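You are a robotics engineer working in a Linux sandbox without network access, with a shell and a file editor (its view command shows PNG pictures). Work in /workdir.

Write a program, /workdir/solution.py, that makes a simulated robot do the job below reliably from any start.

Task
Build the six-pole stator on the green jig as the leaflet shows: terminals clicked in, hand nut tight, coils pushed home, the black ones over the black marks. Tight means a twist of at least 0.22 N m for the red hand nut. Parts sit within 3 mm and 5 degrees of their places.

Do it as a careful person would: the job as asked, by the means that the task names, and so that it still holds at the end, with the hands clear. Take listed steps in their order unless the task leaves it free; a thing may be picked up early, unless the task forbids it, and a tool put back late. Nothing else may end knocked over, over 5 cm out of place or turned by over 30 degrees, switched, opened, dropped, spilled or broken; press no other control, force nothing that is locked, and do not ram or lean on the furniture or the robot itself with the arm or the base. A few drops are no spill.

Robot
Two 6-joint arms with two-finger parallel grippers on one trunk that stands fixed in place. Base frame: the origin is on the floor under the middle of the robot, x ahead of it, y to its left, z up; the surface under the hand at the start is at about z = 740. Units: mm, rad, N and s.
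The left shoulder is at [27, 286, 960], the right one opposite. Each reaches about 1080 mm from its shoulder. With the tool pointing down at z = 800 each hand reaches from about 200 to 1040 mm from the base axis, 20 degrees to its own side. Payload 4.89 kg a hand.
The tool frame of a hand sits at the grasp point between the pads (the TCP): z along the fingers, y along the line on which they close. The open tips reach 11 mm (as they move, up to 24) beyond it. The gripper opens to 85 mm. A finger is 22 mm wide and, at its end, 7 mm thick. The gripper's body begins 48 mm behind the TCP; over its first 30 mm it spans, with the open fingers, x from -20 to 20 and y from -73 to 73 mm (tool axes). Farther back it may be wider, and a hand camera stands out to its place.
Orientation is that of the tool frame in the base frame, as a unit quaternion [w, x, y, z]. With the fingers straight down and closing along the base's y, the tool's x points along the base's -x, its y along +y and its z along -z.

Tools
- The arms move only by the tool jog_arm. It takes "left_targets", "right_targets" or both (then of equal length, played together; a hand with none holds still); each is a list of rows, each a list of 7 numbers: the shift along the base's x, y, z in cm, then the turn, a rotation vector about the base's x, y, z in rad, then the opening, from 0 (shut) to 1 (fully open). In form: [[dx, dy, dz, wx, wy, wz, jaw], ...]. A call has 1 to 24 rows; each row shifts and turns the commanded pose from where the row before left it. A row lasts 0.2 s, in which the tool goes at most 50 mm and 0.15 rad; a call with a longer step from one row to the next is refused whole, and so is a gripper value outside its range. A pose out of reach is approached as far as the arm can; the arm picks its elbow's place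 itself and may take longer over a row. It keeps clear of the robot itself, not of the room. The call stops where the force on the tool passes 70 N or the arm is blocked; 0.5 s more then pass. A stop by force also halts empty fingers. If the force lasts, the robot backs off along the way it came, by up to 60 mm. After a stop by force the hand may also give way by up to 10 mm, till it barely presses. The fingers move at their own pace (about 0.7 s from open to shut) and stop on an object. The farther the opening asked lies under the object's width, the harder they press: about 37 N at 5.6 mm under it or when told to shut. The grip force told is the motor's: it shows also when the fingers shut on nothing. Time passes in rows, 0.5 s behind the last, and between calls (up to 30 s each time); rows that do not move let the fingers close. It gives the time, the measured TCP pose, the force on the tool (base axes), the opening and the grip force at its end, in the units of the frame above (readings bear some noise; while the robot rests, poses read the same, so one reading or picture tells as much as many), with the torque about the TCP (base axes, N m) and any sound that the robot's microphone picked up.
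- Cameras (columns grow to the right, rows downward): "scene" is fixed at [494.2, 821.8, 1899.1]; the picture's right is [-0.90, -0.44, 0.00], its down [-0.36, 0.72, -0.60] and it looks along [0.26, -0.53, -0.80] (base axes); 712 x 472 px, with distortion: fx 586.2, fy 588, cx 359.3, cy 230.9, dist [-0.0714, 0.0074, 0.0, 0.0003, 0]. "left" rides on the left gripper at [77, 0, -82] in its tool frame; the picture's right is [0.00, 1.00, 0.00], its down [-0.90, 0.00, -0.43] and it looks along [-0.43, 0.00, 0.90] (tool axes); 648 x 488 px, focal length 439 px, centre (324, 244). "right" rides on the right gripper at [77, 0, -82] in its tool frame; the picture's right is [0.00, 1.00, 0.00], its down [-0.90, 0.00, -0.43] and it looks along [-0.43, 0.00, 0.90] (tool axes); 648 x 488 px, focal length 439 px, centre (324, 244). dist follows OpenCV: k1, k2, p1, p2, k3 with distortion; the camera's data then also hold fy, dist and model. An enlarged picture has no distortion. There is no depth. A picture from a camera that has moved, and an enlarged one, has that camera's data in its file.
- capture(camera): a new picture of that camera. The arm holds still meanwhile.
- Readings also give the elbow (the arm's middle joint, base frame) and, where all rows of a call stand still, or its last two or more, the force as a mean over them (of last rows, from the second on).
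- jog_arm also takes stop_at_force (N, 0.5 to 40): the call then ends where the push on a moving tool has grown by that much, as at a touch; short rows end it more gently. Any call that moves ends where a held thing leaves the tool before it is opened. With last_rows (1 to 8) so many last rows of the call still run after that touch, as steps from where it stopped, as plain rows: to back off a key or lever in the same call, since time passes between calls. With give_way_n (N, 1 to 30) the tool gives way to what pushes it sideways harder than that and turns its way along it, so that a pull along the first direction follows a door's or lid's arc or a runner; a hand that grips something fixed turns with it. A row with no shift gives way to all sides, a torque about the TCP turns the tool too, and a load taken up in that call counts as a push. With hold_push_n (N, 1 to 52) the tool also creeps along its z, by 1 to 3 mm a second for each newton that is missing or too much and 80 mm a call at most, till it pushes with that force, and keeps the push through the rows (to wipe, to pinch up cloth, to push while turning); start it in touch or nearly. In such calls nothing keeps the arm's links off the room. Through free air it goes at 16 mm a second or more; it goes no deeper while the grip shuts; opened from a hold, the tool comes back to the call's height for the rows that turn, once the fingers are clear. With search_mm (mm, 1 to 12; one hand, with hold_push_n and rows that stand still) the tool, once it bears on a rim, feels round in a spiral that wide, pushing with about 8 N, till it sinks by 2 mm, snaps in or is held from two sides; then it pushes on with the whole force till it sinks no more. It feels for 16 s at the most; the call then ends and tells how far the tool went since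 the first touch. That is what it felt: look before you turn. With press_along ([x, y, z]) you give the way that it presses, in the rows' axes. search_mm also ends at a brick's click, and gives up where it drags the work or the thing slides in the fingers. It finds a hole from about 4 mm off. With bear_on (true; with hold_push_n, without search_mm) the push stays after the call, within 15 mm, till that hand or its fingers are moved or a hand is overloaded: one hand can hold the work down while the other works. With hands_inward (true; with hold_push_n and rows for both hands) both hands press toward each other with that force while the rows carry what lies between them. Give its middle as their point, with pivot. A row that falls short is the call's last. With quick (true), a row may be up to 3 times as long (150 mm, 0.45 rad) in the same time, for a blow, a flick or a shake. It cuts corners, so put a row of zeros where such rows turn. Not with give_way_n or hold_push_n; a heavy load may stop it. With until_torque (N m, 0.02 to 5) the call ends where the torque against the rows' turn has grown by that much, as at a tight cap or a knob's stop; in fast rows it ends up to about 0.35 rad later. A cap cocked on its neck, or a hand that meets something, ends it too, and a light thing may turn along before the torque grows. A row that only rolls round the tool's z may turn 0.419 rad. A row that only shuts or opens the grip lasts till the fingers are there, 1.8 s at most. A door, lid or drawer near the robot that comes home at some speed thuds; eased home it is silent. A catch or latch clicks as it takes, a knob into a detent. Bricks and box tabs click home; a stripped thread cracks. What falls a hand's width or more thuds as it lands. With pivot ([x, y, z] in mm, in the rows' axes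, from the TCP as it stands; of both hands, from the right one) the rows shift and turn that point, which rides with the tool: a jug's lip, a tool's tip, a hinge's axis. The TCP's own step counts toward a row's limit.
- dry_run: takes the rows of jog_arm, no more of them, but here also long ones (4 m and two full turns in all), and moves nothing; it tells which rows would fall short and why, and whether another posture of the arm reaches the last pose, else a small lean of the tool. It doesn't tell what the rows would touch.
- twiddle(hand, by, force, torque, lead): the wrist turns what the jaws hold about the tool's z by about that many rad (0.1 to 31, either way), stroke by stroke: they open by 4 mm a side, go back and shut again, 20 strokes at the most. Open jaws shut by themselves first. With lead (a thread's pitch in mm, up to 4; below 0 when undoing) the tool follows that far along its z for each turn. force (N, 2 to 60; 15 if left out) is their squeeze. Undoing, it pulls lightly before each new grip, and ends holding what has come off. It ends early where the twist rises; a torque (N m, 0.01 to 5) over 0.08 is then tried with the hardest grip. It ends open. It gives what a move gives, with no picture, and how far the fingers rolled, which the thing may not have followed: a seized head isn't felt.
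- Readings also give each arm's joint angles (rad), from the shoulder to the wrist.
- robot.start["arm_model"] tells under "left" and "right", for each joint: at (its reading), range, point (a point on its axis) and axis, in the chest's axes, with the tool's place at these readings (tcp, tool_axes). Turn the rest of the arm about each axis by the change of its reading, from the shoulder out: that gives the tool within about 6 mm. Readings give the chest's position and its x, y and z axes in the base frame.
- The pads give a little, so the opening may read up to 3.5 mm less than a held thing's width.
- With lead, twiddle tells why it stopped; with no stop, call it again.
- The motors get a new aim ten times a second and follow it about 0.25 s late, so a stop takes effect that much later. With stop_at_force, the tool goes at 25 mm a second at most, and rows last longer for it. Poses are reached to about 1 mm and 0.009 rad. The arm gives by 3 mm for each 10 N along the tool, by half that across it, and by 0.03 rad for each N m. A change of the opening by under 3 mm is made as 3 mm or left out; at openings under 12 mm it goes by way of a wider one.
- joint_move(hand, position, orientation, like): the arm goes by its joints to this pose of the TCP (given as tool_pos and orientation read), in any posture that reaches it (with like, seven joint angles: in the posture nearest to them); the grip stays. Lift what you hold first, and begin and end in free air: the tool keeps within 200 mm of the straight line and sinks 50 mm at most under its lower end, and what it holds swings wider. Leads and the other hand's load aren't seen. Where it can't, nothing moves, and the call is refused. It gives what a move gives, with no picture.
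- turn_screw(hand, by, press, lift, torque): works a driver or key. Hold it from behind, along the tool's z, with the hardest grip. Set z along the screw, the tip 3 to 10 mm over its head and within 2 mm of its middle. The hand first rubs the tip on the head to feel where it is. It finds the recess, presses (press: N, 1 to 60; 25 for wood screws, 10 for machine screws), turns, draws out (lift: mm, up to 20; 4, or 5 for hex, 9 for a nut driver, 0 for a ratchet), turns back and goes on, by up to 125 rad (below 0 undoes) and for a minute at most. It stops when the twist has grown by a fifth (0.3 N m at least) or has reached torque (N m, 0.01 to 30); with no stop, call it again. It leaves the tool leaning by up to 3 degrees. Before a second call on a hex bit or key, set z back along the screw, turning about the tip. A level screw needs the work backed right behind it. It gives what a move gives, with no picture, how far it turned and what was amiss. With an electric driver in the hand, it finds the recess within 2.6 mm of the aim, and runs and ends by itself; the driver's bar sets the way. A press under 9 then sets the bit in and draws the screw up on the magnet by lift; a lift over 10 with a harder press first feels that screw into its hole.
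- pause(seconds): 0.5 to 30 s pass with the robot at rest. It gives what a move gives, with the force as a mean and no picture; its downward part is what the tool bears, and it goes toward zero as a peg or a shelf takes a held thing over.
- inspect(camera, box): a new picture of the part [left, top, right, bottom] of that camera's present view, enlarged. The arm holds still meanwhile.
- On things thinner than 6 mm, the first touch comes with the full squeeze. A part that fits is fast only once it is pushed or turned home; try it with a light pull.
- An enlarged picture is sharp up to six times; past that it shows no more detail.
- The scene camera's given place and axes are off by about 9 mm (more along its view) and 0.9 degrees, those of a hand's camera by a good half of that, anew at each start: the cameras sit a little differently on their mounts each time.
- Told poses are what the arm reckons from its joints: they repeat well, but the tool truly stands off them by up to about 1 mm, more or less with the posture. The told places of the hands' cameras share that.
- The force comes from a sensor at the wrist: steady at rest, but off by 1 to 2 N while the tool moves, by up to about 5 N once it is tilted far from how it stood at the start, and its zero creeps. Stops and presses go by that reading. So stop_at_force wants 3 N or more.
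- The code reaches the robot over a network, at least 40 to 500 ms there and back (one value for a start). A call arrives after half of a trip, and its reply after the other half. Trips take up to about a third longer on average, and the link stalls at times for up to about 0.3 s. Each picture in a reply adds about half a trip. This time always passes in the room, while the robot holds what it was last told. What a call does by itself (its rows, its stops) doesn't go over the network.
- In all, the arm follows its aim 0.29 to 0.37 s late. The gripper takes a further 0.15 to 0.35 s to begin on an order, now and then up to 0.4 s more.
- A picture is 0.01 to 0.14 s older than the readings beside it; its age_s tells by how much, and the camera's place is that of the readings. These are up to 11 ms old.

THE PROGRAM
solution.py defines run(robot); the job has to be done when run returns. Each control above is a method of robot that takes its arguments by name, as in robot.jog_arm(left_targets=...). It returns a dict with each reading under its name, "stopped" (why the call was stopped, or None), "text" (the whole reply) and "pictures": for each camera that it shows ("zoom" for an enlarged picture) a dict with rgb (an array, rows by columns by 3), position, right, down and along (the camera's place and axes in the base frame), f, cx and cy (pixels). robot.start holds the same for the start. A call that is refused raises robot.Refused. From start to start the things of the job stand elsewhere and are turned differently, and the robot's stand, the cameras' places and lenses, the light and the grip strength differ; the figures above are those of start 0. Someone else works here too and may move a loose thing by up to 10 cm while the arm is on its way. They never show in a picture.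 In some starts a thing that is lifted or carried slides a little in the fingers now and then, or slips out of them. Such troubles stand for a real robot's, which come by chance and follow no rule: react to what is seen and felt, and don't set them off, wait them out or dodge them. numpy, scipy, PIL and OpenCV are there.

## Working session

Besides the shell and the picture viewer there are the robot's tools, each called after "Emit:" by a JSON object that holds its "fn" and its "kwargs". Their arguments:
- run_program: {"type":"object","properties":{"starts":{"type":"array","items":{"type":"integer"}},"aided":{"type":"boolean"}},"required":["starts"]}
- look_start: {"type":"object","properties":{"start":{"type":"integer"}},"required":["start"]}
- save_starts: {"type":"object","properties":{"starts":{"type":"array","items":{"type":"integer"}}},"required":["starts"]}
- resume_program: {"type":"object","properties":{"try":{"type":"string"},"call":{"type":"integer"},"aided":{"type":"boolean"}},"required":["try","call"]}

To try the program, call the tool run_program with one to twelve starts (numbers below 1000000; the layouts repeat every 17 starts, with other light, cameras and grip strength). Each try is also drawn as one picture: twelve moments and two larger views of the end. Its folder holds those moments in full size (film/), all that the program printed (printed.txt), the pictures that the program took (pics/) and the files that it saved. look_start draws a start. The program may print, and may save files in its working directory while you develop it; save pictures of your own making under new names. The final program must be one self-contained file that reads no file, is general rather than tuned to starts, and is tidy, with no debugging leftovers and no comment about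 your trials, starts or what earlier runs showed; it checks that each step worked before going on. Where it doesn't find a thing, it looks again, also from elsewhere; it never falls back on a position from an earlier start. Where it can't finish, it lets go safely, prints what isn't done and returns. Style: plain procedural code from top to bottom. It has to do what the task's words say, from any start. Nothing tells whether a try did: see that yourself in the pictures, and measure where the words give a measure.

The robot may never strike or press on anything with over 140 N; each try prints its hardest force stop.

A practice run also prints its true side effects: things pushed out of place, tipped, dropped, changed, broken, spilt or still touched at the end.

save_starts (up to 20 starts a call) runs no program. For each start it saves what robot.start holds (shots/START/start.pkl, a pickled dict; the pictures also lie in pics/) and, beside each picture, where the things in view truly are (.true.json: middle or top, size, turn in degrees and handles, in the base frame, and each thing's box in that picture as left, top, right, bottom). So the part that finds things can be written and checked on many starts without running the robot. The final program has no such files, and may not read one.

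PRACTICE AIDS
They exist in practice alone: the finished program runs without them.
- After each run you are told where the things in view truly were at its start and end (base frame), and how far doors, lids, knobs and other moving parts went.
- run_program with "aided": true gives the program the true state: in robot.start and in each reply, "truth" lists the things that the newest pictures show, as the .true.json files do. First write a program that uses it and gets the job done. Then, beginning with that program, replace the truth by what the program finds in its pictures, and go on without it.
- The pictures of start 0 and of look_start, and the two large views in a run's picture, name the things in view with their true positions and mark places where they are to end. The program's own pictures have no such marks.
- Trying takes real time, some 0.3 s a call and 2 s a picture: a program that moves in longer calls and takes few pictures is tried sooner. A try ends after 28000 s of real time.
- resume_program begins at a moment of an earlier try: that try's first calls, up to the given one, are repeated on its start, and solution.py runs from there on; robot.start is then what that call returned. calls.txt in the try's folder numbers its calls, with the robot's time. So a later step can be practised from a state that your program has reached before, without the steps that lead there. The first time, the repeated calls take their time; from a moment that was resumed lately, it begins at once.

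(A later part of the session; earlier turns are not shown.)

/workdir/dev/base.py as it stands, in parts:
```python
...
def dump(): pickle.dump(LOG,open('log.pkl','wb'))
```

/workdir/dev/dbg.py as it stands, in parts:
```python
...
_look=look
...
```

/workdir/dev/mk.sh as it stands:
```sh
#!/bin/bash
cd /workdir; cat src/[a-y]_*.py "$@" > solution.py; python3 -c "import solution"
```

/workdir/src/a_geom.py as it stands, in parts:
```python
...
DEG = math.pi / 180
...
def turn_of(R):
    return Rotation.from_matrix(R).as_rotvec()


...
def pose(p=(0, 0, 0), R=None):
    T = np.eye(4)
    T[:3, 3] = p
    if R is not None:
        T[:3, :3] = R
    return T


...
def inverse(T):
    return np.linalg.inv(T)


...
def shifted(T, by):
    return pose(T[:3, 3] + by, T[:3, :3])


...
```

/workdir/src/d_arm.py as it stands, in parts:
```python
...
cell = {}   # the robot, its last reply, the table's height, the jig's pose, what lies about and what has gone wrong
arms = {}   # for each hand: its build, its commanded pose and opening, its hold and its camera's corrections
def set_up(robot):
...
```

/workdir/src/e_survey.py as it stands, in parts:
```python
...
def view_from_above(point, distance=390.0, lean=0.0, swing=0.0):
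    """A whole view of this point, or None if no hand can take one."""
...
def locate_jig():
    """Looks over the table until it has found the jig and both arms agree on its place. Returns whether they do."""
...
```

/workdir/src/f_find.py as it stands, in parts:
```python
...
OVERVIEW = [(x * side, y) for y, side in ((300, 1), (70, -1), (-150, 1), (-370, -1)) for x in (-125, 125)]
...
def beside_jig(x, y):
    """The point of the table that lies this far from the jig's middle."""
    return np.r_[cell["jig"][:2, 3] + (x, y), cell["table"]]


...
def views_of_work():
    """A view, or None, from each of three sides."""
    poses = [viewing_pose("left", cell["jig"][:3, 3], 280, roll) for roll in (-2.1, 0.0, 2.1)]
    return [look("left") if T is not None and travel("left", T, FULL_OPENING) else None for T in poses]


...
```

```bash
cd /workdir && cat > dev/x_bias.py <<'E'

import pickle as _pk
_L=[]; _look=look
def look(hand,*a,**k):
    v=_look(hand,*a,**k); w,x,y,z=cell['reply'][hand+'_orientation']
    _L.append((hand,pose(cell['reply'][hand+'_tool_pos'],Rotation.from_quat([x,y,z,w]).as_matrix()),shifted(v['tool'],-arms[hand]['shift']),cell['reply'][hand+'_joint angles'])); return v
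def run(robot):
    set_up(robot); locate_jig()
    for spot in OVERVIEW: view_from_above(beside_jig(*spot))
    views_of_work()
    _pk.dump(_L,open('bias.pkl','wb'))
E
dev/mk.sh dev/x_bias.py
```

```text
(no output)
```

Emit:
{"fn": "run_program", "kwargs": {"starts": [71,70], "aided": true}}

```text
start 71: the program ran to its end; ended at 150 s after 59 calls; force stops 0; side effects: none; picture: runs/041_start71/film.png
truly, at the start (base frame, mm): lamination pack middle [640.0, 185.0, 756.0], turned -78.0 degrees; lamination pack middle [670.0, 330.0, 756.0], turned -110.0 degrees; lamination pack middle [790.0, 245.0, 756.0], turned -82.0 degrees; copper rivet middle [778.0, -20.0, 752.0], turned 142.0 degrees; copper rivet middle [858.0, 110.0, 757.0], turned -61.0 degrees; copper rivet middle [845.0, -7.0, 752.0], turned 42.0 degrees; copper coil middle [651.0, -273.0, 754.0], turned 6.0 degrees; copper coil middle [454.0, -238.0, 754.0], turned 157.0 degrees; black coil middle [593.0, -251.0, 754.0], turned 35.0 degrees; copper coil middle [741.0, -290.0, 754.0], turned -69.0 degrees; copper coil middle [843.0, -179.0, 754.0], turned -4.0 degrees; black coil middle [792.0, -430.0, 754.0], turned 64.0 degrees; terminal plate middle [705.0, -360.0, 757.0], turned -75.0 degrees; clamp collar middle [897.0, -319.0, 750.0], turned 134.0 degrees; brass terminal middle [470.0, -178.0, 744.0], turned 72.0 degrees; brass terminal middle [537.0, -322.0, 744.0], turned -59.0 degrees
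truly, at the end (base frame, mm): lamination pack middle [640.0, 185.0, 756.0], turned -78.0 degrees; lamination pack middle [670.0, 330.0, 756.0], turned -110.0 degrees; lamination pack middle [790.0, 245.0, 756.0], turned -82.0 degrees; copper rivet middle [778.0, -20.0, 752.0], turned 142.0 degrees; copper rivet middle [858.0, 110.0, 757.0], turned -61.0 degrees; copper rivet middle [845.0, -7.0, 752.0], turned 42.0 degrees; copper coil middle [651.0, -273.0, 754.0], turned 6.0 degrees; copper coil middle [454.0, -238.0, 754.0], turned 157.0 degrees; black coil middle [593.0, -251.0, 754.0], turned 35.0 degrees; copper coil middle [741.0, -290.0, 754.0], turned -69.0 degrees; copper coil middle [843.0, -179.0, 754.0], turned -4.0 degrees; black coil middle [792.0, -430.0, 754.0], turned 64.0 degrees; terminal plate middle [705.0, -360.0, 757.0], turned -75.0 degrees; brass terminal middle [470.0, -178.0, 744.0], turned 72.0 degrees; brass terminal middle [537.0, -322.0, 744.0], turned -59.0 degrees; brass terminal middle [802.0, -361.0, 744.0], turned -123.0 degrees

start 70: the program ran to its end; ended at 121 s after 59 calls; force stops 0; side effects: none; picture: runs/041_start70/film.png
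truly, at the start (base frame, mm): lamination pack middle [690.0, 235.0, 756.0], turned -78.0 degrees; lamination pack middle [720.0, 380.0, 756.0], turned -110.0 degrees; lamination pack middle [840.0, 295.0, 756.0], turned -82.0 degrees; copper rivet middle [839.0, -228.0, 752.0], turned -44.0 degrees; copper rivet middle [511.0, -6.0, 752.0], turned -69.0 degrees; copper rivet middle [827.0, 2.0, 752.0], turned 179.0 degrees; copper coil middle [750.0, -207.0, 754.0], turned 130.0 degrees; copper coil middle [602.0, 132.0, 754.0], turned -28.0 degrees; black coil middle [882.0, -229.0, 754.0], turned -33.0 degrees; copper coil middle [816.0, 203.0, 754.0], turned 114.0 degrees; copper coil middle [605.0, 29.0, 754.0], turned -94.0 degrees; black coil middle [674.0, -228.0, 754.0], turned -161.0 degrees; terminal plate middle [755.0, -310.0, 757.0], turned -75.0 degrees; clamp collar middle [692.0, -120.0, 750.0], turned -18.0 degrees; brass terminal middle [838.0, 38.0, 744.0], turned -17.0 degrees; brass terminal middle [741.0, 143.0, 744.0], turned -60.0 degrees
truly, at the end (base frame, mm): lamination pack middle [690.0, 235.0, 756.0], turned -78.0 degrees; lamination pack middle [720.0, 380.0, 756.0], turned -110.0 degrees; lamination pack middle [840.0, 295.0, 756.0], turned -82.0 degrees; copper rivet middle [839.0, -228.0, 752.0], turned -44.0 degrees; copper rivet middle [511.0, -6.0, 752.0], turned -69.0 degrees; copper rivet middle [827.0, 2.0, 752.0], turned 179.0 degrees; copper coil middle [750.0, -207.0, 754.0], turned 130.0 degrees; copper coil middle [602.0, 132.0, 754.0], turned -28.0 degrees; black coil middle [882.0, -229.0, 754.0], turned -33.0 degrees; copper coil middle [605.0, 29.0, 754.0], turned -94.0 degrees; black coil middle [674.0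, -228.0, 754.0], turned -161.0 degrees; terminal plate middle [755.0, -310.0, 757.0], turned -75.0 degrees; clamp collar middle [692.0, -120.0, 750.0], turned -18.0 degrees; brass terminal middle [838.0, 38.0, 744.0], turned -17.0 degrees; brass terminal middle [741.0, 143.0, 744.0], turned -60.0 degrees; brass terminal middle [632.0, -353.0, 744.0], turned -168.0 degrees
```

```bash
cd /workdir; ls; ls src dev; cat src/d_arm.py
```

```text
dev
pics
runs
shots
solution.py
src
start0
dev:
addwall.py
base.py
cmp_held.py
col.py
col2.py
collect.py
dbg.py
drop.py
drop2.py
dropstat.py
e1.py
e2.py
e3.py
edit2.py
hard
lg.py
m_he.py
m_he2.py
m_jig.py
m_leaf.py
m_parts.py
m_rack.py
meas.py
mk.sh
mont.py
old
pickstat.py
poses
res.sh
sum.py
t_ex.py
t_find.py
t_flip.py
t_held.py
t_held2.py
t_jig.py
t_jig2.py
t_low.py
t_moved.py
t_n2.py
t_nudge.py
t_pl.py
t_plan.py
t_rests.py
t_samples.py
t_stray.py
t_stray2.py
t_wall.py
t_wall2.py
tr.sh
unscrew.py
x_bias.py
x_jam.py
x_off.py
x_probe.py
x_reach.py

src:
a_geom.py
b_parts.py
c_fit.py
d_arm.py
e_survey.py
f_find.py
g_plan.py
h_handle.py
i_build.py


# ----------------------------------------------------------------------------
# Moving the arms and taking pictures.
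# ----------------------------------------------------------------------------

HANDS = ("left", "right")
FULL_OPENING = 85.0
CAMERA_MOUNT = pose((77, 0, -82), np.array([Y, unit([-0.9023, 0, -0.431]), unit([-0.431, 0, 0.9023])]).T)
ROLL_LIMIT = 2.9
TRAVEL_HEIGHT, CARRY_HEIGHT = 135.0, 50.0

cell = {}   # the robot, its last reply, the table's height, the jig's pose, what lies about and what has gone wrong
arms = {}   # for each hand: its build, its commanded pose and opening, its hold and its camera's corrections


def set_up(robot):
    cell.update(robot=robot, reply=robot.start, table=740.0, jig=None, fixtures=[], parts=[], built=[],
                record=[], snapped=False, lead=None, failed=[])
    for hand in HANDS:
        model = robot.start["arm_model"][hand]
        points, axes = np.array(model["point"]), np.array(model["axis"])
        arms[hand] = dict(
            base=points[0] + robot.start["chest position"],
            span=sum(np.linalg.norm(np.cross(b - a, axes[1])) for a, b in (points[[1, 3]], points[[3, 4]])),
            offset=(points[6] - points[0]) @ axes[1], wrist=abs((points[6] - points[5]) @ axes[5]),
            length=abs((np.array(model["tcp"]) - points[5]) @ axes[6]),
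            opening=FULL_OPENING, hold=None, parked=False, mount=np.eye(4), shift=np.zeros(3), bias=np.zeros(3))
        arms[hand]["aim"] = tool_pose(hand)


def other(hand):
    return HANDS[1 - HANDS.index(hand)]


def tool_pose(hand):
    w, x, y, z = cell["reply"][hand + "_orientation"]
    return pose(cell["reply"][hand + "_tool_pos"] + arms[hand]["bias"], Rotation.from_quat([x, y, z, w]).as_matrix())


def opening_of(hand):
    return cell["reply"][hand + "_opening"]


def force_on(hand):
    return np.array(cell["reply"][hand + "_contact_force"])


def posture(hand, T):
    """At one pose or many: how far the arm is stretched (1 is straight), its wrist's roll, and points on its links."""
    arm = arms[hand]
    wrist = T[..., :3, 3] - arm["length"] * T[..., :3, 2] - arm["base"]
    swing = np.arctan2(wrist[..., 1], wrist[..., 0]) - np.arcsin(
        arm["offset"] / np.maximum(np.hypot(wrist[..., 0], wrist[..., 1]), abs(arm["offset"])))
    side = np.stack([-np.sin(swing), np.cos(swing), 0 * swing], -1)
    ahead = unit(np.cross(T[..., :3, 2], side))
    corner = wrist - arm["wrist"] * ahead
    forearm = corner - arm["offset"] * side
    roll = np.arctan2(dot(ahead, T[..., :3, 1]), -dot(ahead, T[..., :3, 0]))
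    links = np.array([share * forearm for share in np.linspace(0.65, 1, 6)] + [(forearm + corner) / 2, corner])
    return np.linalg.norm(forearm, axis=-1) / arm["span"], roll, links + arm["base"]


def reachable(hand, T, most=0.985, roll_limit=ROLL_LIMIT):
    """Whether the arm can take the pose, or each of many, clear of the table, the work and the parked other hand."""
    stretch, roll, links = posture(hand, T)
    clear = links[..., 2] > cell["table"] + 100
    if cell["jig"] is not None:
        clear &= np.linalg.norm(links - place(cell["jig"], STACK_TOP * Z), axis=-1) > 120
    across = T[..., 1, 3] * np.sign(arms[other(hand)]["base"][1])
    return ((stretch > 0.3) & (stretch < most) & (np.abs(roll) < roll_limit)
            & clear.all(0) & (across < 80 + 0.4 * T[..., 0, 3]))


def poses_between(hand, A, B, step):
    """Poses along the straight line, with the wrist rolling the way that its joint allows."""
    rolls = [posture(hand, T)[1] for T in (A, B)]
    first, last = [T[:3, :3] @ turn(-roll * Z) for T, roll in zip((A, B), rolls)]
    swing, roll = turn_of(last @ first.T), rolls[1] - rolls[0]
    count = max(1, math.ceil(gap(A, B)[0] / step), math.ceil((np.linalg.norm(swing) + abs(roll)) / 0.145))
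    return [pose(A[:3, 3] + s * (B - A)[:3, 3], turn(s * swing) @ first @ turn((rolls[0] + s * roll) * Z))
            for s in np.arange(1, count + 1) / count]


def within_reach(hand, T):
    """The pose, drawn level toward the shoulder if the arm would be stretched out at it."""
    inward = unit((arms[hand]["base"] - place(T, -arms[hand]["length"] * Z)) * [1, 1, 0])
    return next((P for P in (shifted(T, by * inward) for by in range(0, 400, 2)) if posture(hand, P)[0] < 0.995), T)


def take_in(reply):
    """Keeps a reply, and notes a snap that was heard and the place where a hand finds itself empty."""
    cell["reply"] = reply
    cell["snapped"] |= "snap" in reply["text"] or "click" in reply["text"]
    if "left the tool" in (reply["stopped"] or ""):
        cell["reply"] = dict(cell["robot"].pause(seconds=1.0), stopped=reply["stopped"])
    for hand in HANDS:
        if arms[hand]["hold"] and opening_of(hand) < arms[hand]["opening"] + 2:
            arms[hand]["hold"], cell["lead"] = None, place(tool_pose(hand), (0, 0, 20))


def jog(hand, waypoints=(), opening=None, step=40.0, rest=1, **options):
    """Moves through the waypoints and rests for some rows, unless it is stopped on the way."""
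    arm = arms[hand]
    if opening is not None:
        arm["opening"] = min(FULL_OPENING, max(0.0, opening))
    path = [arm["aim"]]
    for T in waypoints:
        for P in [] if np.allclose(path[-1], T) else poses_between(hand, path[-1], T, step):
            P = within_reach(hand, P)
            path += [P] if gap(path[-1], P)[0] < 48 else poses_between(hand, path[-1], P, step)
    path += [path[-1]] * rest
    for first in range(0, len(path) - 1, 24):
        piece = path[first:first + 25]
        rows = [np.r_[(B - A)[:3, 3] / 10, turn_of(B[:3, :3] @ A[:3, :3].T), arm["opening"] / FULL_OPENING].tolist()
                for A, B in zip(piece, piece[1:])]
        take_in(cell["robot"].jog_arm(**{hand + "_targets": rows}, **options))
        (distance, angle), load = gap(piece[-1], tool_pose(hand)), np.linalg.norm(force_on(hand))
        stopped = cell["reply"]["stopped"] or "out of reach" in cell["reply"]["text"]
        lost = distance > 1.3 + 0.7 * load or angle > 0.02 + 0.003 * load
        arm["aim"] = tool_pose(hand) if stopped or lost else piece[-1]
        if stopped:
            break


def move_by(hand, by):
    jog(hand, [shifted(arms[hand]["aim"], by)], step=10.0)


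def set_opening(hand, opening):
    jog(hand, opening=opening)


def sync(hand):
    """In free air, takes the measured pose as the one that further moves start from."""
    arms[hand]["aim"] = tool_pose(hand)


def height_of(T):
    """How far the shut gripper is over the table at this pose."""
    return place(T, gripper_points(0.0))[:, 2].min() - cell["table"]


def lifted(T, height=TRAVEL_HEIGHT):
    return shifted(T, max(0.0, height - height_of(T)) * Z)


def room_at(T):
    """How far the open gripper is from the fixtures at this pose."""
    return clearance(cell["fixtures"], place(T, gripper_points(FULL_OPENING)))


def low_way(hand, way, T):
    """The way to a pose for a hand with a part in it, sunk to where both just keep clear, so that no fall is far."""
    hold, slabs = arms[hand]["hold"], cell["fixtures"] + slabs_of(cell["built"] + cell["parts"])
    load = place(inverse(hold["grip"]["G"]), POINTS[hold["kind"]][::4])
    body = np.vstack([gripper_points(hold["grip"]["width"]), load])

    def clear(P):
        points = place(P, body)
        height = points[:, 2].min() - cell["table"]
        return height > CARRY_HEIGHT and clearance(slabs, points, 21.0) > 20 and reachable(hand, P)

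    def lowest(P):
        return P[2, 3] - max(itertools.takewhile(lambda by: clear(shifted(P, -by * Z)), range(0, 100, 6)), default=0)

    path = way[:1] + [P for A, B in zip(way, way[1:]) for P in poses_between(hand, A, B, 30.0)]
    heights = maximum_filter1d([arms[hand]["aim"][2, 3], *map(lowest, path), T[2, 3]], 3)[1:-1]
    return [shifted(P, (height - P[2, 3]) * Z) for P, height in zip(path, heights)]


def travel(hand, T, opening=None):
    """Goes up, across and down to a pose in free air, round any fixture in the way. Returns whether it got there."""
    if not arms[other(hand)]["parked"] and not arms[other(hand)]["hold"] and not park(other(hand)):
        return False
    arms[hand]["parked"] = False
    start, end = lifted(arms[hand]["aim"]), lifted(T)
    way = [start, end]
    room = min(room_at(P) for P in poses_between(hand, start, end, 40.0)[::2])
    if room < min(12, room_at(start) - 1, room_at(end) - 1):
        way = [start, shifted(start, -90 * X), shifted(end, -90 * X), end]
    jog(hand, (low_way(hand, way, T) if arms[hand]["hold"] else way) + [T], opening, rest=2)
    sync(hand)
    return gap(T, tool_pose(hand))[0] < 6


def park(hand):
    """Takes the hand out of the other's way. Returns whether it got there."""
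    T = pose((430, math.copysign(480, arms[hand]["base"][1]), cell["table"] + 270), DOWN)
    start = lifted(arms[hand]["aim"], TRAVEL_HEIGHT + 20)
    jog(hand, [start, shifted(start, -60 * unit((start[:3, 3] - arms[hand]["base"]) * [1, 1, 0])), T])
    sync(hand)
    arms[hand]["parked"] = gap(T, tool_pose(hand))[0] < 50
    return arms[hand]["parked"]


def camera_pose(hand, T):
    return T @ CAMERA_MOUNT @ arms[hand]["mount"]


def look(hand, point=None, radius=None):
    """A view from the hand's camera: whole, or enlarged to show this much about a point."""
    if point is None:
        picture = cell["robot"].capture(camera=hand)["pictures"][hand]
    else:
        whole = cell["robot"].start["pictures"][hand]
        size = np.array(whole["rgb"].shape[1::-1])
        now = dict(T=camera_pose(hand, tool_pose(hand)), f=whole["f"], centre=np.array([whole["cx"], whole["cy"]]))
        pixel, depth = project(now, point)
        half = size * np.clip(radius * whole["f"] / depth / size[1], 1 / 12, 0.49)
        middle = np.clip(pixel, half, size - half)
        box = np.r_[middle - half, middle + half].tolist()
        picture = cell["robot"].inspect(camera=hand, box=box)["pictures"]["zoom"]
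    axes = Rotation.from_matrix(np.array([picture["right"], picture["down"], picture["along"]]).T).as_matrix()
    tool = pose(picture["position"] + arms[hand]["shift"], axes) @ inverse(CAMERA_MOUNT)
    change = tool[:3, 3] - tool_pose(hand)[:3, 3]
    arms[hand]["bias"] = arms[hand]["bias"] + change
    arms[hand]["aim"] = shifted(arms[hand]["aim"], change)
    return dict(rgb=picture["rgb"], f=picture["f"], centre=np.array([picture["cx"], picture["cy"]]) - 0.5, hand=hand,
                tool=tool, T=camera_pose(hand, tool), fingers=finger_slabs(tool, opening_of(hand)))


def viewing_pose(hand, point, distance, roll=0.0, lean=0.0, swing=0.0):
    """A reachable pose that shows the point just above the picture's middle, leaning no more than it must."""
    toward = point - arms[hand]["base"]
    yaw = math.atan2(toward[1], toward[0]) + swing
    for tilt in np.arange(lean, 1.2, 0.1):
        R = turn(yaw * Z) @ turn(-tilt * Y) @ DOWN @ turn(roll * Z)
        T = pose(point - R @ place(CAMERA_MOUNT, distance * unit([0, -0.12, 1])), R)
        if reachable(hand, T, 0.97) and room_at(T) > 12 and height_of(T) > 60:
            return T
    return None
```

```bash
cd /workdir; cat dev/x_bias.py; cat /tmp/t3.py; cat src/e_survey.py
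```

```text
import pickle as _pk
_L=[]; _look=look
def look(hand,*a,**k):
    v=_look(hand,*a,**k); w,x,y,z=cell['reply'][hand+'_orientation']
    _L.append((hand,pose(cell['reply'][hand+'_tool_pos'],Rotation.from_quat([x,y,z,w]).as_matrix()),shifted(v['tool'],-arms[hand]['shift']),cell['reply'][hand+'_joint angles'])); return v
def run(robot):
    set_up(robot); locate_jig()
    for spot in OVERVIEW: view_from_above(beside_jig(*spot))
    views_of_work()
    _pk.dump(_L,open('bias.pkl','wb'))
exec(open('/workdir/dev/lg.py').read())
np.set_printoptions(precision=2,suppress=True,linewidth=200)
import os
for d in sorted(glob.glob('shots/*'),key=lambda d:int(d.split('/')[1])):
    if int(d.split('/')[1])<int(sys.argv[1]): continue
    s=pickle.load(open(d+'/start.pkl','rb')); out=[]
    for h in HANDS:
        w,x,y,z=s[h+'_orientation']; T=pose(s[h+'_tool_pos'],Rotation.from_quat([x,y,z,w]).as_matrix()); p=s['pictures'][h]
        C=pose(p['position'],np.array([p['right'],p['down'],p['along']]).T); E=inverse(T)@C
        out+=[E[:3,3],(turn_of(E[:3,:3]@CAMERA_MOUNT[:3,:3].T)/DEG),round(p['f'])]
    print(d,*out)


# ----------------------------------------------------------------------------
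# Finding the jig, and by it how the hand cameras truly sit.
# ----------------------------------------------------------------------------

# Spots of the table to look at for the jig, and the camera's roll, lean and swing for the views all round it.
TABLE_SPOTS = [(700, 100), (780, 200), (620, 0), (780, -100), (600, 300), (600, -280), (800, 420), (800, -380),
               (450, 0)]
ROUND_VIEWS = [(0, -0.3, 0), (-1.2, 0, 0), (-2.2, 0.3, 0), (0, 0.6, 0.5), (0, 0.6, -0.5), (1.2, 0, 0), (2.2, 0.3, 0)]


def nearer_hand(point):
    return min(HANDS, key=lambda hand: math.dist(arms[hand]["base"], point))


def view_from_above(point, distance=390.0, lean=0.0, swing=0.0):
    """A whole view of this point, or None if no hand can take one."""
    for hand in (nearer_hand(point), other(nearer_hand(point))):
        T = viewing_pose(hand, point, distance, 0.0, lean, swing)
        if T is not None:
            travel(hand, T, FULL_OPENING)
            return look(hand)
    return None


def table_relative(view):
    """The picture's colours as multiples of the table's."""
    if "relative" not in view:
        image = smooth_image(view) + 1
        sample = image[::4, ::4].reshape(-1, 3)
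        sample = sample[(sample.min(1) > 0.62 * sample.max(1)) & (sample.sum(1) >= np.median(sample.sum(1)))]
        view["relative"] = image / (np.median(sample, 0) if len(sample) > 50 else 150.0).astype(np.float32)
    return view["relative"]


def blobs(view, mask, height):
    """Place, on a level plane, and seen area in square mm of each patch of the mask."""
    _, _, sizes, middles = cv2.connectedComponentsWithStats(mask.astype(np.uint8))
    found = []
    for size, middle in zip(sizes[1:, cv2.CC_STAT_AREA], middles[1:]):
        point = point_at(view, middle, height)
        if size >= 8 and np.linalg.norm(point - eye_of(view)) < 620:
            found.append((point, size * (project(view, point)[1] / view["f"]) ** 2))
    return found


def best_of(fits):
    """Of pairs of pose and share, the one with the largest share."""
    return max(fits, key=lambda result: result[1], default=(None, 0.0))


def rough_jig(view):
    """The jig's rough pose, maybe a half turn off, if a whole view shows it; or None."""
    red, green, blue = table_relative(view).transpose(2, 0, 1)
    for point, area in blobs(view, (green > 1.25 * red) & (green > 1.08 * blue), cell["table"] + 12):
        if 11000 < area < 28000:
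            seat = np.r_[point[:2], cell["table"] + JIG_HEIGHT]
            results = seek(view, JIG, [pose(seat) @ spin(a * DEG) for a in range(0, 360, 4)], 35, 1.2)
            T, share = best_of(fit([view], JIG, T, (15, 15, 15, 0.02, 0.02, 0.1), (4, 3, 2, 1.2, 0.8))
                               for _, T in results[:4])
            if share > 0.6:
                return pose(point_at(view, project(view, T[:3, 3])[0], seat[2]), T[:3, :3])
    return None


def jig_in(view, rough):
    """The jig's pose as a close view shows it, and how well. The camera may be nearer or farther than it is told."""
    sight = unit(rough[:3, 3] - eye_of(view))
    guesses = [shifted(rough, along * sight) @ spin(a * DEG) for along in range(-24, 25, 8) for a in (-3, 0, 3)]
    return best_of(fit([view], JIG, T, (15, 15, 15, 0.03, 0.03, 0.05), (3, 2, 1.2, 0.7, 0.4, 0.3))
                   for _, T in seek(view, JIG, guesses, 25)[:3])


def views_round(hand, point):
    """Close views of the jig at this point from several sides."""
    poses = [viewing_pose(hand, point, 260, *angles) for angles in ROUND_VIEWS]
    poses = [T for T in poses if T is not None and place(T, (0, 0, 11))[2] > cell["table"] + JIG_HEIGHT + 85]
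    return [look(hand, point, 80) for T in poses if travel(hand, T, FULL_OPENING)]


def calibrate(hand, rough):
    """Looks at the jig from several sides and works out where the camera sits. Returns the jig's pose or None."""
    views = views_round(hand, place(rough, (0, 0, -5)))
    either_way = [([jig_in(view, jig) for view in views], jig) for jig in (rough, rough @ spin(math.pi))]
    fits, jig = max(either_way, key=lambda way: sum(share for _, share in way[0]))
    seen = [(view["tool"], inverse(view["T"]) @ T) for view, (T, share) in zip(views, fits) if share > 0.6]
    if len(seen) < 4:
        return None

    def unpack(x):
        return pose(x[:3], turn(x[3:6])), jig @ pose(x[6:9], turn(x[9:12]))

    def misses(x):
        mount, T = unpack(x)
        errors = [inverse(T) @ tool @ CAMERA_MOUNT @ mount @ in_camera for tool, in_camera in seen]
        errors = [np.r_[E[:3, 3], 150 * turn_of(E[:3, :3])] / 0.2 for E in errors]
        return np.concatenate(errors + [x[:3] / 6, x[3:6] / 0.01])

    solved = least_squares(misses, np.zeros(12), loss="soft_l1")
    solved = least_squares(misses, solved.x, loss="cauchy", f_scale=2.0)
    arms[hand]["mount"], T = unpack(solved.x)
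    return T


def locate_jig():
    """Looks over the table until it has found the jig and both arms agree on its place. Returns whether they do."""
    for x, y in TABLE_SPOTS:
        view = view_from_above(np.array([x, y, cell["table"]]), 430)
        rough = view and rough_jig(view)
        by_right = None if rough is None else calibrate("right", rough)
        by_left = None if by_right is None else calibrate("left", by_right)
        if by_left is not None and gap(by_left, by_right)[0] < 8 and gap(by_left, by_right)[1] < 3 * DEG:
            cell["jig"] = pose(by_left[:3, 3]) @ spin(math.atan2(by_left[1, 0], by_left[0, 0]))
            cell["table"] = by_left[2, 3] - JIG_HEIGHT
            arms["right"]["shift"] = (by_left - by_right)[:3, 3]
            return True
    return False
```

```bash
cd /workdir; cat > /tmp/t4.py <<'EOF'
exec(open('/workdir/dev/lg.py').read())
np.set_printoptions(precision=2,suppress=True,linewidth=200)
for k in (70,71):
    L=pickle.load(open(f'runs/041_start{k}/bias.pkl','rb'))
    print('start',k)
    for h,raw,cam,q in L:
        E=inverse(raw)@cam
        print(h[0],raw[:3,3].round(0),'z',raw[:3,2],'base',(cam-raw)[:3,3],'tool',E[:3,3],'rot',turn_of(E[:3,:3])/DEG)
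EOF
python3 /tmp/t4.py; cat dev/lg.py | head -30; ls shots | wc -l
```

```text
start 70
l [ 646.  127. 1065.] z [-0. -0. -1.] base [ 0.3  -1.25  0.27] tool [-0.82 -0.99 -0.27] rot [-0.02 -0.   -0.1 ]
r [734.  55. 939.] z [-0.08 -0.06 -1.  ] base [-1.1  -0.6  -0.33] tool [1.2  0.14 0.45] rot [ 0.02  0.08 -0.07]
r [728.  43. 940.] z [-0.01 -0.   -1.  ] base [-1.03 -0.56 -0.35] tool [0.3  1.13 0.35] rot [ 0.1   0.06 -0.14]
r [692.  19. 934.] z [ 0.24  0.18 -0.95] base [-0.89 -0.65 -0.27] tool [-0.66  0.92 -0.07] rot [-0.03  0.   -0.03]
r [683. -39. 907.] z [ 0.25  0.51 -0.82] base [-0.79 -0.2  -0.25] tool [ 0.58  0.62 -0.09] rot [-0.14  0.09 -0.17]
r [628.  38. 907.] z [ 0.56  0.06 -0.83] base [-0.38 -0.34 -0.47] tool [ 0.6  -0.29  0.16] rot [-0.09  0.06 -0.1 ]
r [722.  53. 940.] z [ 0. -0. -1.] base [-0.79 -0.37 -0.13] tool [ 0.46 -0.75  0.13] rot [ 0.07  0.02 -0.05]
r [686.  27. 933.] z [ 0.24  0.18 -0.95] base [-0.45 -0.57 -0.4 ] tool [-0.63 -0.51  0.17] rot [-0.1   0.13 -0.12]
l [741.  37. 939.] z [-0.17  0.1  -0.98] base [ 0.01 -0.42 -0.18] tool [-0.25 -0.36  0.13] rot [-0.04 -0.01 -0.15]
l [714.  45. 941.] z [-0.01  0.   -1.  ] base [ 0.21 -0.82 -0.15] tool [ 0.37 -0.76  0.15] rot [ 0.02 -0.03 -0.12]
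l [677.  68. 935.] z [ 0.26 -0.14 -0.96] base [ 0.08 -0.87  0.05] tool [0.87 0.03 0.09] rot [0.09 0.07 0.  ]
l [620.  51. 909.] z [ 0.56 -0.01 -0.83] base [ 0.6  -0.74  0.24] tool [-0.63 -0.74  0.15] rot [-0.16  0.05 -0.1 ]
l [666. 134. 909.] z [ 0.31 -0.47 -0.83] base [ 0.72 -1.31  0.24] tool [-1.37 -0.09  0.64] rot [-0.01  0.11 -0.08]
l [718.  57. 941.] z [-0.01 -0.   -1.  ] base [ 0.44 -0.82  0.28] tool [-0.74  0.55 -0.28] rot [-0.02 -0.01 -0.17]
l [682.  78. 935.] z [ 0.26 -0.14 -0.95] base [ 0.47 -1.36  0.03] tool [-0.16  1.4   0.29] rot [-0.    0.16 -0.09]
l [ 547.  356. 1028.] z [ 0. -0. -1.] base [ 0.3  -0.75  0.25] tool [-0.4  -0.71 -0.25] rot [ 0.01  0.02 -0.1 ]
l [ 797.  354. 1027.] z [-0.  0. -1.] base [ 0.31 -0.5   0.27] tool [-0.36 -0.47 -0.27] rot [-0.04 -0.06 -0.09]
l [ 800.  137. 1028.] z [ 0.  0. -1.] base [ 0.32 -1.01 -0.13] tool [-0.66 -0.83  0.13] rot [-0.06  0.01 -0.18]
l [ 553.  143. 1028.] z [-0. -0. -1.] base [ 0.44 -0.99  0.29] tool [-0.87 -0.65 -0.28] rot [-0.03 -0.01 -0.06]
r [ 554. -125. 1028.] z [ 0.  0. -1.] base [-0.79 -0.5  -0.6 ] tool [ 0.94 -0.02  0.59] rot [-0.06  0.03 -0.1 ]
r [ 800. -119. 1030.] z [-0.  0. -1.] base [-0.93 -0.53 -0.56] tool [ 1.06 -0.14  0.57] rot [-0.03  0.09 -0.12]
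r [ 797. -326. 1030.] z [ 0. -0. -1.] base [-1.05 -0.42 -0.34] tool [ 1.1  -0.29  0.33] rot [ 0.04  0.02 -0.17]
r [ 548. -329. 1030.] z [-0.  0. -1.] base [-0.77 -0.5  -0.57] tool [ 0.84 -0.36  0.57] rot [ 0.04 -0.01 -0.12]
l [720.  36. 964.] z [-0.    0.01 -1.  ] base [-0.21 -0.56  0.22] tool [ 0.56  0.22 -0.22] rot [-0.02  0.03 -0.11]
l [709.  56. 964.] z [-0.  0. -1.] base [ 0.09 -0.99  0.02] tool [-0.56 -0.83 -0.02] rot [ 0.08 -0.01 -0.13]
l [731.  56. 964.] z [-0.  0. -1.] base [ 0.53 -0.91 -0.02] tool [0.01 1.05 0.01] rot [-0.03  0.02 -0.13]
start 71
l [ 645.  128. 1065.] z [ 0. -0. -1.] base [ 0.19 -0.35 -2.83] tool [-0.32 -0.22  2.83] rot [0.03 0.09 0.03]
r [700.  28. 934.] z [-0.24 -0.17 -0.96] base [-0.49  1.74 -0.58] tool [-0.74  1.71  0.38] rot [ 0.06 -0.03  0.05]
r [668.  -4. 940.] z [ 0.  0. -1.] base [-0.06  1.83 -0.33] tool [-1.79 -0.38  0.34] rot [0.01 0.09 0.06]
r [632. -27. 933.] z [ 0.25  0.17 -0.95] base [ 0.09  1.45 -0.4 ] tool [-0.49 -1.27  0.65] rot [-0.04 -0.01  0.02]
r [622. -87. 908.] z [ 0.25  0.51 -0.83] base [ 0.03  1.82 -0.19] tool [-1.26  0.77  1.09] rot [-0.02  0.07 -0.08]
r [568.  -8. 908.] z [ 0.56  0.06 -0.82] base [-0.01  1.74 -0.39] tool [0.06 1.72 0.43] rot [-0.03  0.02  0.04]
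r [660.   5. 940.] z [-0. -0. -1.] base [-0.36  1.69 -0.28] tool [1.24 1.21 0.28] rot [-0.13  0.06 -0.06]
r [627. -20. 933.] z [ 0.24  0.17 -0.96] base [-0.19  1.61 -0.43] tool [ 1.52 -0.34  0.63] rot [0.05 0.09 0.06]
l [705. -22. 936.] z [-0.24  0.17 -0.96] base [-1.06  0.5  -3.11] tool [ 0.19 -0.19  3.31] rot [ 0.02  0.08 -0.06]
l [665.  -2. 943.] z [ 0.  0. -1.] base [-0.14  1.25 -2.7 ] tool [-0.58  1.11  2.71] rot [-0.01 -0.    0.05]
l [629.  20. 935.] z [ 0.25 -0.17 -0.95] base [-0.48  1.6  -2.64] tool [-2.03  1.03  2.13] rot [-0.08  0.01 -0.  ]
l [573.  11. 910.] z [ 0.56 -0.06 -0.83] base [ 2.11 -0.12 -1.39] tool [-0.96  0.1   2.34] rot [ 0.03 -0.02 -0.04]
l [621.  89. 909.] z [ 0.26 -0.5  -0.83] base [ 0.26 -2.61 -1.19] tool [-1.35 -0.95  2.37] rot [-0.04  0.03  0.01]
l [670.  10. 940.] z [-0. -0. -1.] base [-1.75 -1.02 -2.85] tool [-1.37 -1.48  2.86] rot [-0.03  0.13  0.  ]
l [638.  32. 935.] z [ 0.25 -0.16 -0.96] base [-1.79 -0.67 -3.18] tool [-2.45 -0.66  2.71] rot [0.1  0.01 0.02]
l [ 499.  313. 1032.] z [ 0.  0. -1.] base [ 0.46  0.13 -2.75] tool [-0.4   0.22  2.76] rot [-0.07  0.09  0.07]
l [ 745.  308. 1031.] z [-0. -0. -1.] base [ 0.09  0.39 -2.72] tool [-0.03  0.41  2.71] rot [-0.03  0.07 -0.02]
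l [ 750.   91. 1031.] z [ 0.  0. -1.] base [ 0.06 -0.03 -2.68] tool [-0.07 -0.01  2.68] rot [ 0.03  0.01 -0.07]
l [ 504.   99. 1032.] z [ 0.   -0.01 -1.  ] base [ 0.31 -0.29 -2.8 ] tool [-0.4  -0.05  2.81] rot [-0.03  0.1   0.05]
r [ 502. -174. 1029.] z [-0.  0. -1.] base [-0.2   1.78 -0.46] tool [-0.69  1.65  0.46] rot [-0.   -0.    0.03]
r [ 750. -168. 1028.] z [-0.01 -0.   -1.  ] base [-0.37  1.67 -0.5 ] tool [-0.23  1.7   0.5 ] rot [-0.08  0.02 -0.06]
r [ 745. -374. 1028.] z [ 0.  0. -1.] base [ 0.25  1.98 -0.36] tool [-0.39  1.95  0.37] rot [ 0.05 -0.02  0.03]
r [ 497. -376. 1027.] z [ 0.   -0.01 -1.  ] base [ 0.08  1.66 -0.41] tool [-0.24  1.65  0.4 ] rot [-0.01  0.07  0.  ]
l [667. -11. 966.] z [-0.01  0.   -1.  ] base [-1.29  2.07 -2.76] tool [-1.98  1.42  2.77] rot [-0.   -0.04  0.02]
l [660.   5. 968.] z [-0. -0. -1.] base [ 0.19 -0.43 -2.92] tool [-0.4  -0.24  2.92] rot [-0.07  0.05 -0.06]
l [679.   7. 967.] z [-0.  0. -1.] base [-2.61 -0.23 -2.94] tool [-2.45 -0.89  2.96] rot [0.09 0.08 0.11]
import sys,pickle,glob,time
sys.path.insert(0,'/workdir')
for f in sorted(glob.glob('/workdir/src/[a-y]_*.py')): exec(open(f).read())
from PIL import Image
def loadlog(s):
    d=pickle.load(open(f'/workdir/runs/00{7 if s<9 else 8}_start{s}/log.pkl','rb'))
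    for v in d['survey']:
        v['T']=v['tool']@CAMERA_MOUNT@d['mount'][v['hand']]; v['fingers']=finger_slabs(v['tool'],85)
    d['things']={t['name']:t for t in d['truth']}
    return d
def overlay(view,items,k=1,cover=()):
    im=cv2.resize(np.ascontiguousarray(view['rgb']),None,fx=k,fy=k,interpolation=cv2.INTER_CUBIC)
    for shape,T in items:
        P,_=visible_edges(view,shape,T,cover)
        for u,v in (project(view,place(T,P))[0]+0.5)*k-0.5: cv2.circle(im,(int(u*16),int(v*16)),12,(255,0,255),-1,cv2.LINE_AA,4)
    return im
def grid(ims,out,cols=2,scale=1):
    if scale!=1: ims=[cv2.resize(i,None,fx=scale,fy=scale,interpolation=cv2.INTER_AREA) for i in ims]
    h=max(i.shape[0] for i in ims);w=max(i.shape[1] for i in ims)
    W=np.zeros((h*((len(ims)+cols-1)//cols),w*cols,3),np.uint8)
    for n,i in enumerate(ims): W[n//cols*h:n//cols*h+i.shape[0],n%cols*w:n%cols*w+i.shape[1]]=i
    Image.fromarray(W).save(out)
def loadstate(f):
    st=pickle.load(open(f,'rb'))
    cell.update(parts=[dict(p,seen=None) for p in st['parts']],fixtures=[],built=st['built'],table=st['table'],jig=st['jig'],snapped=False,lead=None,failed=[],record=[])
    arms.update(st['arms'])
    for a in arms.values(): a.setdefault('hold',None)
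    for n,T in st['fix']: add_fixture(globals()[n],T)
    for v in st.get('views',[]): v['fingers']=finger_slabs(v['tool'],85)
    return st
27
```

Emit:
{"fn": "save_starts", "kwargs": {"starts": [1000,1001,1002,1003,1004,1005,1006,1007,1008,1009,1010,1011,1012,1013,1014,1015,1016,1017,1018,1019]}}

```text
shots/1000: start.pkl, pics/000_scene.true.json, pics/000_right.true.json, pics/000_left.true.json
shots/1001: start.pkl, pics/000_scene.true.json, pics/000_right.true.json, pics/000_left.true.json
shots/1002: start.pkl, pics/000_scene.true.json, pics/000_right.true.json, pics/000_left.true.json
shots/1003: start.pkl, pics/000_scene.true.json, pics/000_right.true.json, pics/000_left.true.json
shots/1004: start.pkl, pics/000_scene.true.json, pics/000_right.true.json, pics/000_left.true.json
shots/1005: start.pkl, pics/000_scene.true.json, pics/000_right.true.json, pics/000_left.true.json
shots/1006: start.pkl, pics/000_scene.true.json, pics/000_right.true.json, pics/000_left.true.json
shots/1007: start.pkl, pics/000_scene.true.json, pics/000_right.true.json, pics/000_left.true.json
shots/1008: start.pkl, pics/000_scene.true.json, pics/000_right.true.json, pics/000_left.true.json
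shots/1009: start.pkl, pics/000_scene.true.json, pics/000_right.true.json, pics/000_left.true.json
shots/1010: start.pkl, pics/000_scene.true.json, pics/000_right.true.json, pics/000_left.true.json
shots/1011: start.pkl, pics/000_scene.true.json, pics/000_right.true.json, pics/000_left.true.json
shots/1012: start.pkl, pics/000_scene.true.json, pics/000_right.true.json, pics/000_left.true.json
shots/1013: start.pkl, pics/000_scene.true.json, pics/000_right.true.json, pics/000_left.true.json
shots/1014: start.pkl, pics/000_scene.true.json, pics/000_right.true.json, pics/000_left.true.json
shots/1015: start.pkl, pics/000_scene.true.json, pics/000_right.true.json, pics/000_left.true.json
shots/1016: start.pkl, pics/000_scene.true.json, pics/000_right.true.json, pics/000_left.true.json
shots/1017: start.pkl, pics/000_scene.true.json, pics/000_right.true.json, pics/000_left.true.json
shots/1018: start.pkl, pics/000_scene.true.json, pics/000_right.true.json, pics/000_left.true.json
shots/1019: start.pkl, pics/000_scene.true.json, pics/000_right.true.json, pics/000_left.true.json
```

Emit:
{"fn": "save_starts", "kwargs": {"starts": [1020,1021,1022,1023,1024,1025,1026,1027,1028,1029,1030,1031,1032,1033,1034,1035,1036,1037,1038,1039]}}

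```text
shots/1020: start.pkl, pics/000_scene.true.json, pics/000_right.true.json, pics/000_left.true.json
shots/1021: start.pkl, pics/000_scene.true.json, pics/000_right.true.json, pics/000_left.true.json
shots/1022: start.pkl, pics/000_scene.true.json, pics/000_right.true.json, pics/000_left.true.json
shots/1023: start.pkl, pics/000_scene.true.json, pics/000_right.true.json, pics/000_left.true.json
shots/1024: start.pkl, pics/000_scene.true.json, pics/000_right.true.json, pics/000_left.true.json
shots/1025: start.pkl, pics/000_scene.true.json, pics/000_right.true.json, pics/000_left.true.json
shots/1026: start.pkl, pics/000_scene.true.json, pics/000_right.true.json, pics/000_left.true.json
shots/1027: start.pkl, pics/000_scene.true.json, pics/000_right.true.json, pics/000_left.true.json
shots/1028: start.pkl, pics/000_scene.true.json, pics/000_right.true.json, pics/000_left.true.json
shots/1029: start.pkl, pics/000_scene.true.json, pics/000_right.true.json, pics/000_left.true.json
shots/1030: start.pkl, pics/000_scene.true.json, pics/000_right.true.json, pics/000_left.true.json
shots/1031: start.pkl, pics/000_scene.true.json, pics/000_right.true.json, pics/000_left.true.json
shots/1032: start.pkl, pics/000_scene.true.json, pics/000_right.true.json, pics/000_left.true.json
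shots/1033: start.pkl, pics/000_scene.true.json, pics/000_right.true.json, pics/000_left.true.json
shots/1034: start.pkl, pics/000_scene.true.json, pics/000_right.true.json, pics/000_left.true.json
shots/1035: start.pkl, pics/000_scene.true.json, pics/000_right.true.json, pics/000_left.true.json
shots/1036: start.pkl, pics/000_scene.true.json, pics/000_right.true.json, pics/000_left.true.json
shots/1037: start.pkl, pics/000_scene.true.json, pics/000_right.true.json, pics/000_left.true.json
shots/1038: start.pkl, pics/000_scene.true.json, pics/000_right.true.json, pics/000_left.true.json
shots/1039: start.pkl, pics/000_scene.true.json, pics/000_right.true.json, pics/000_left.true.json
```

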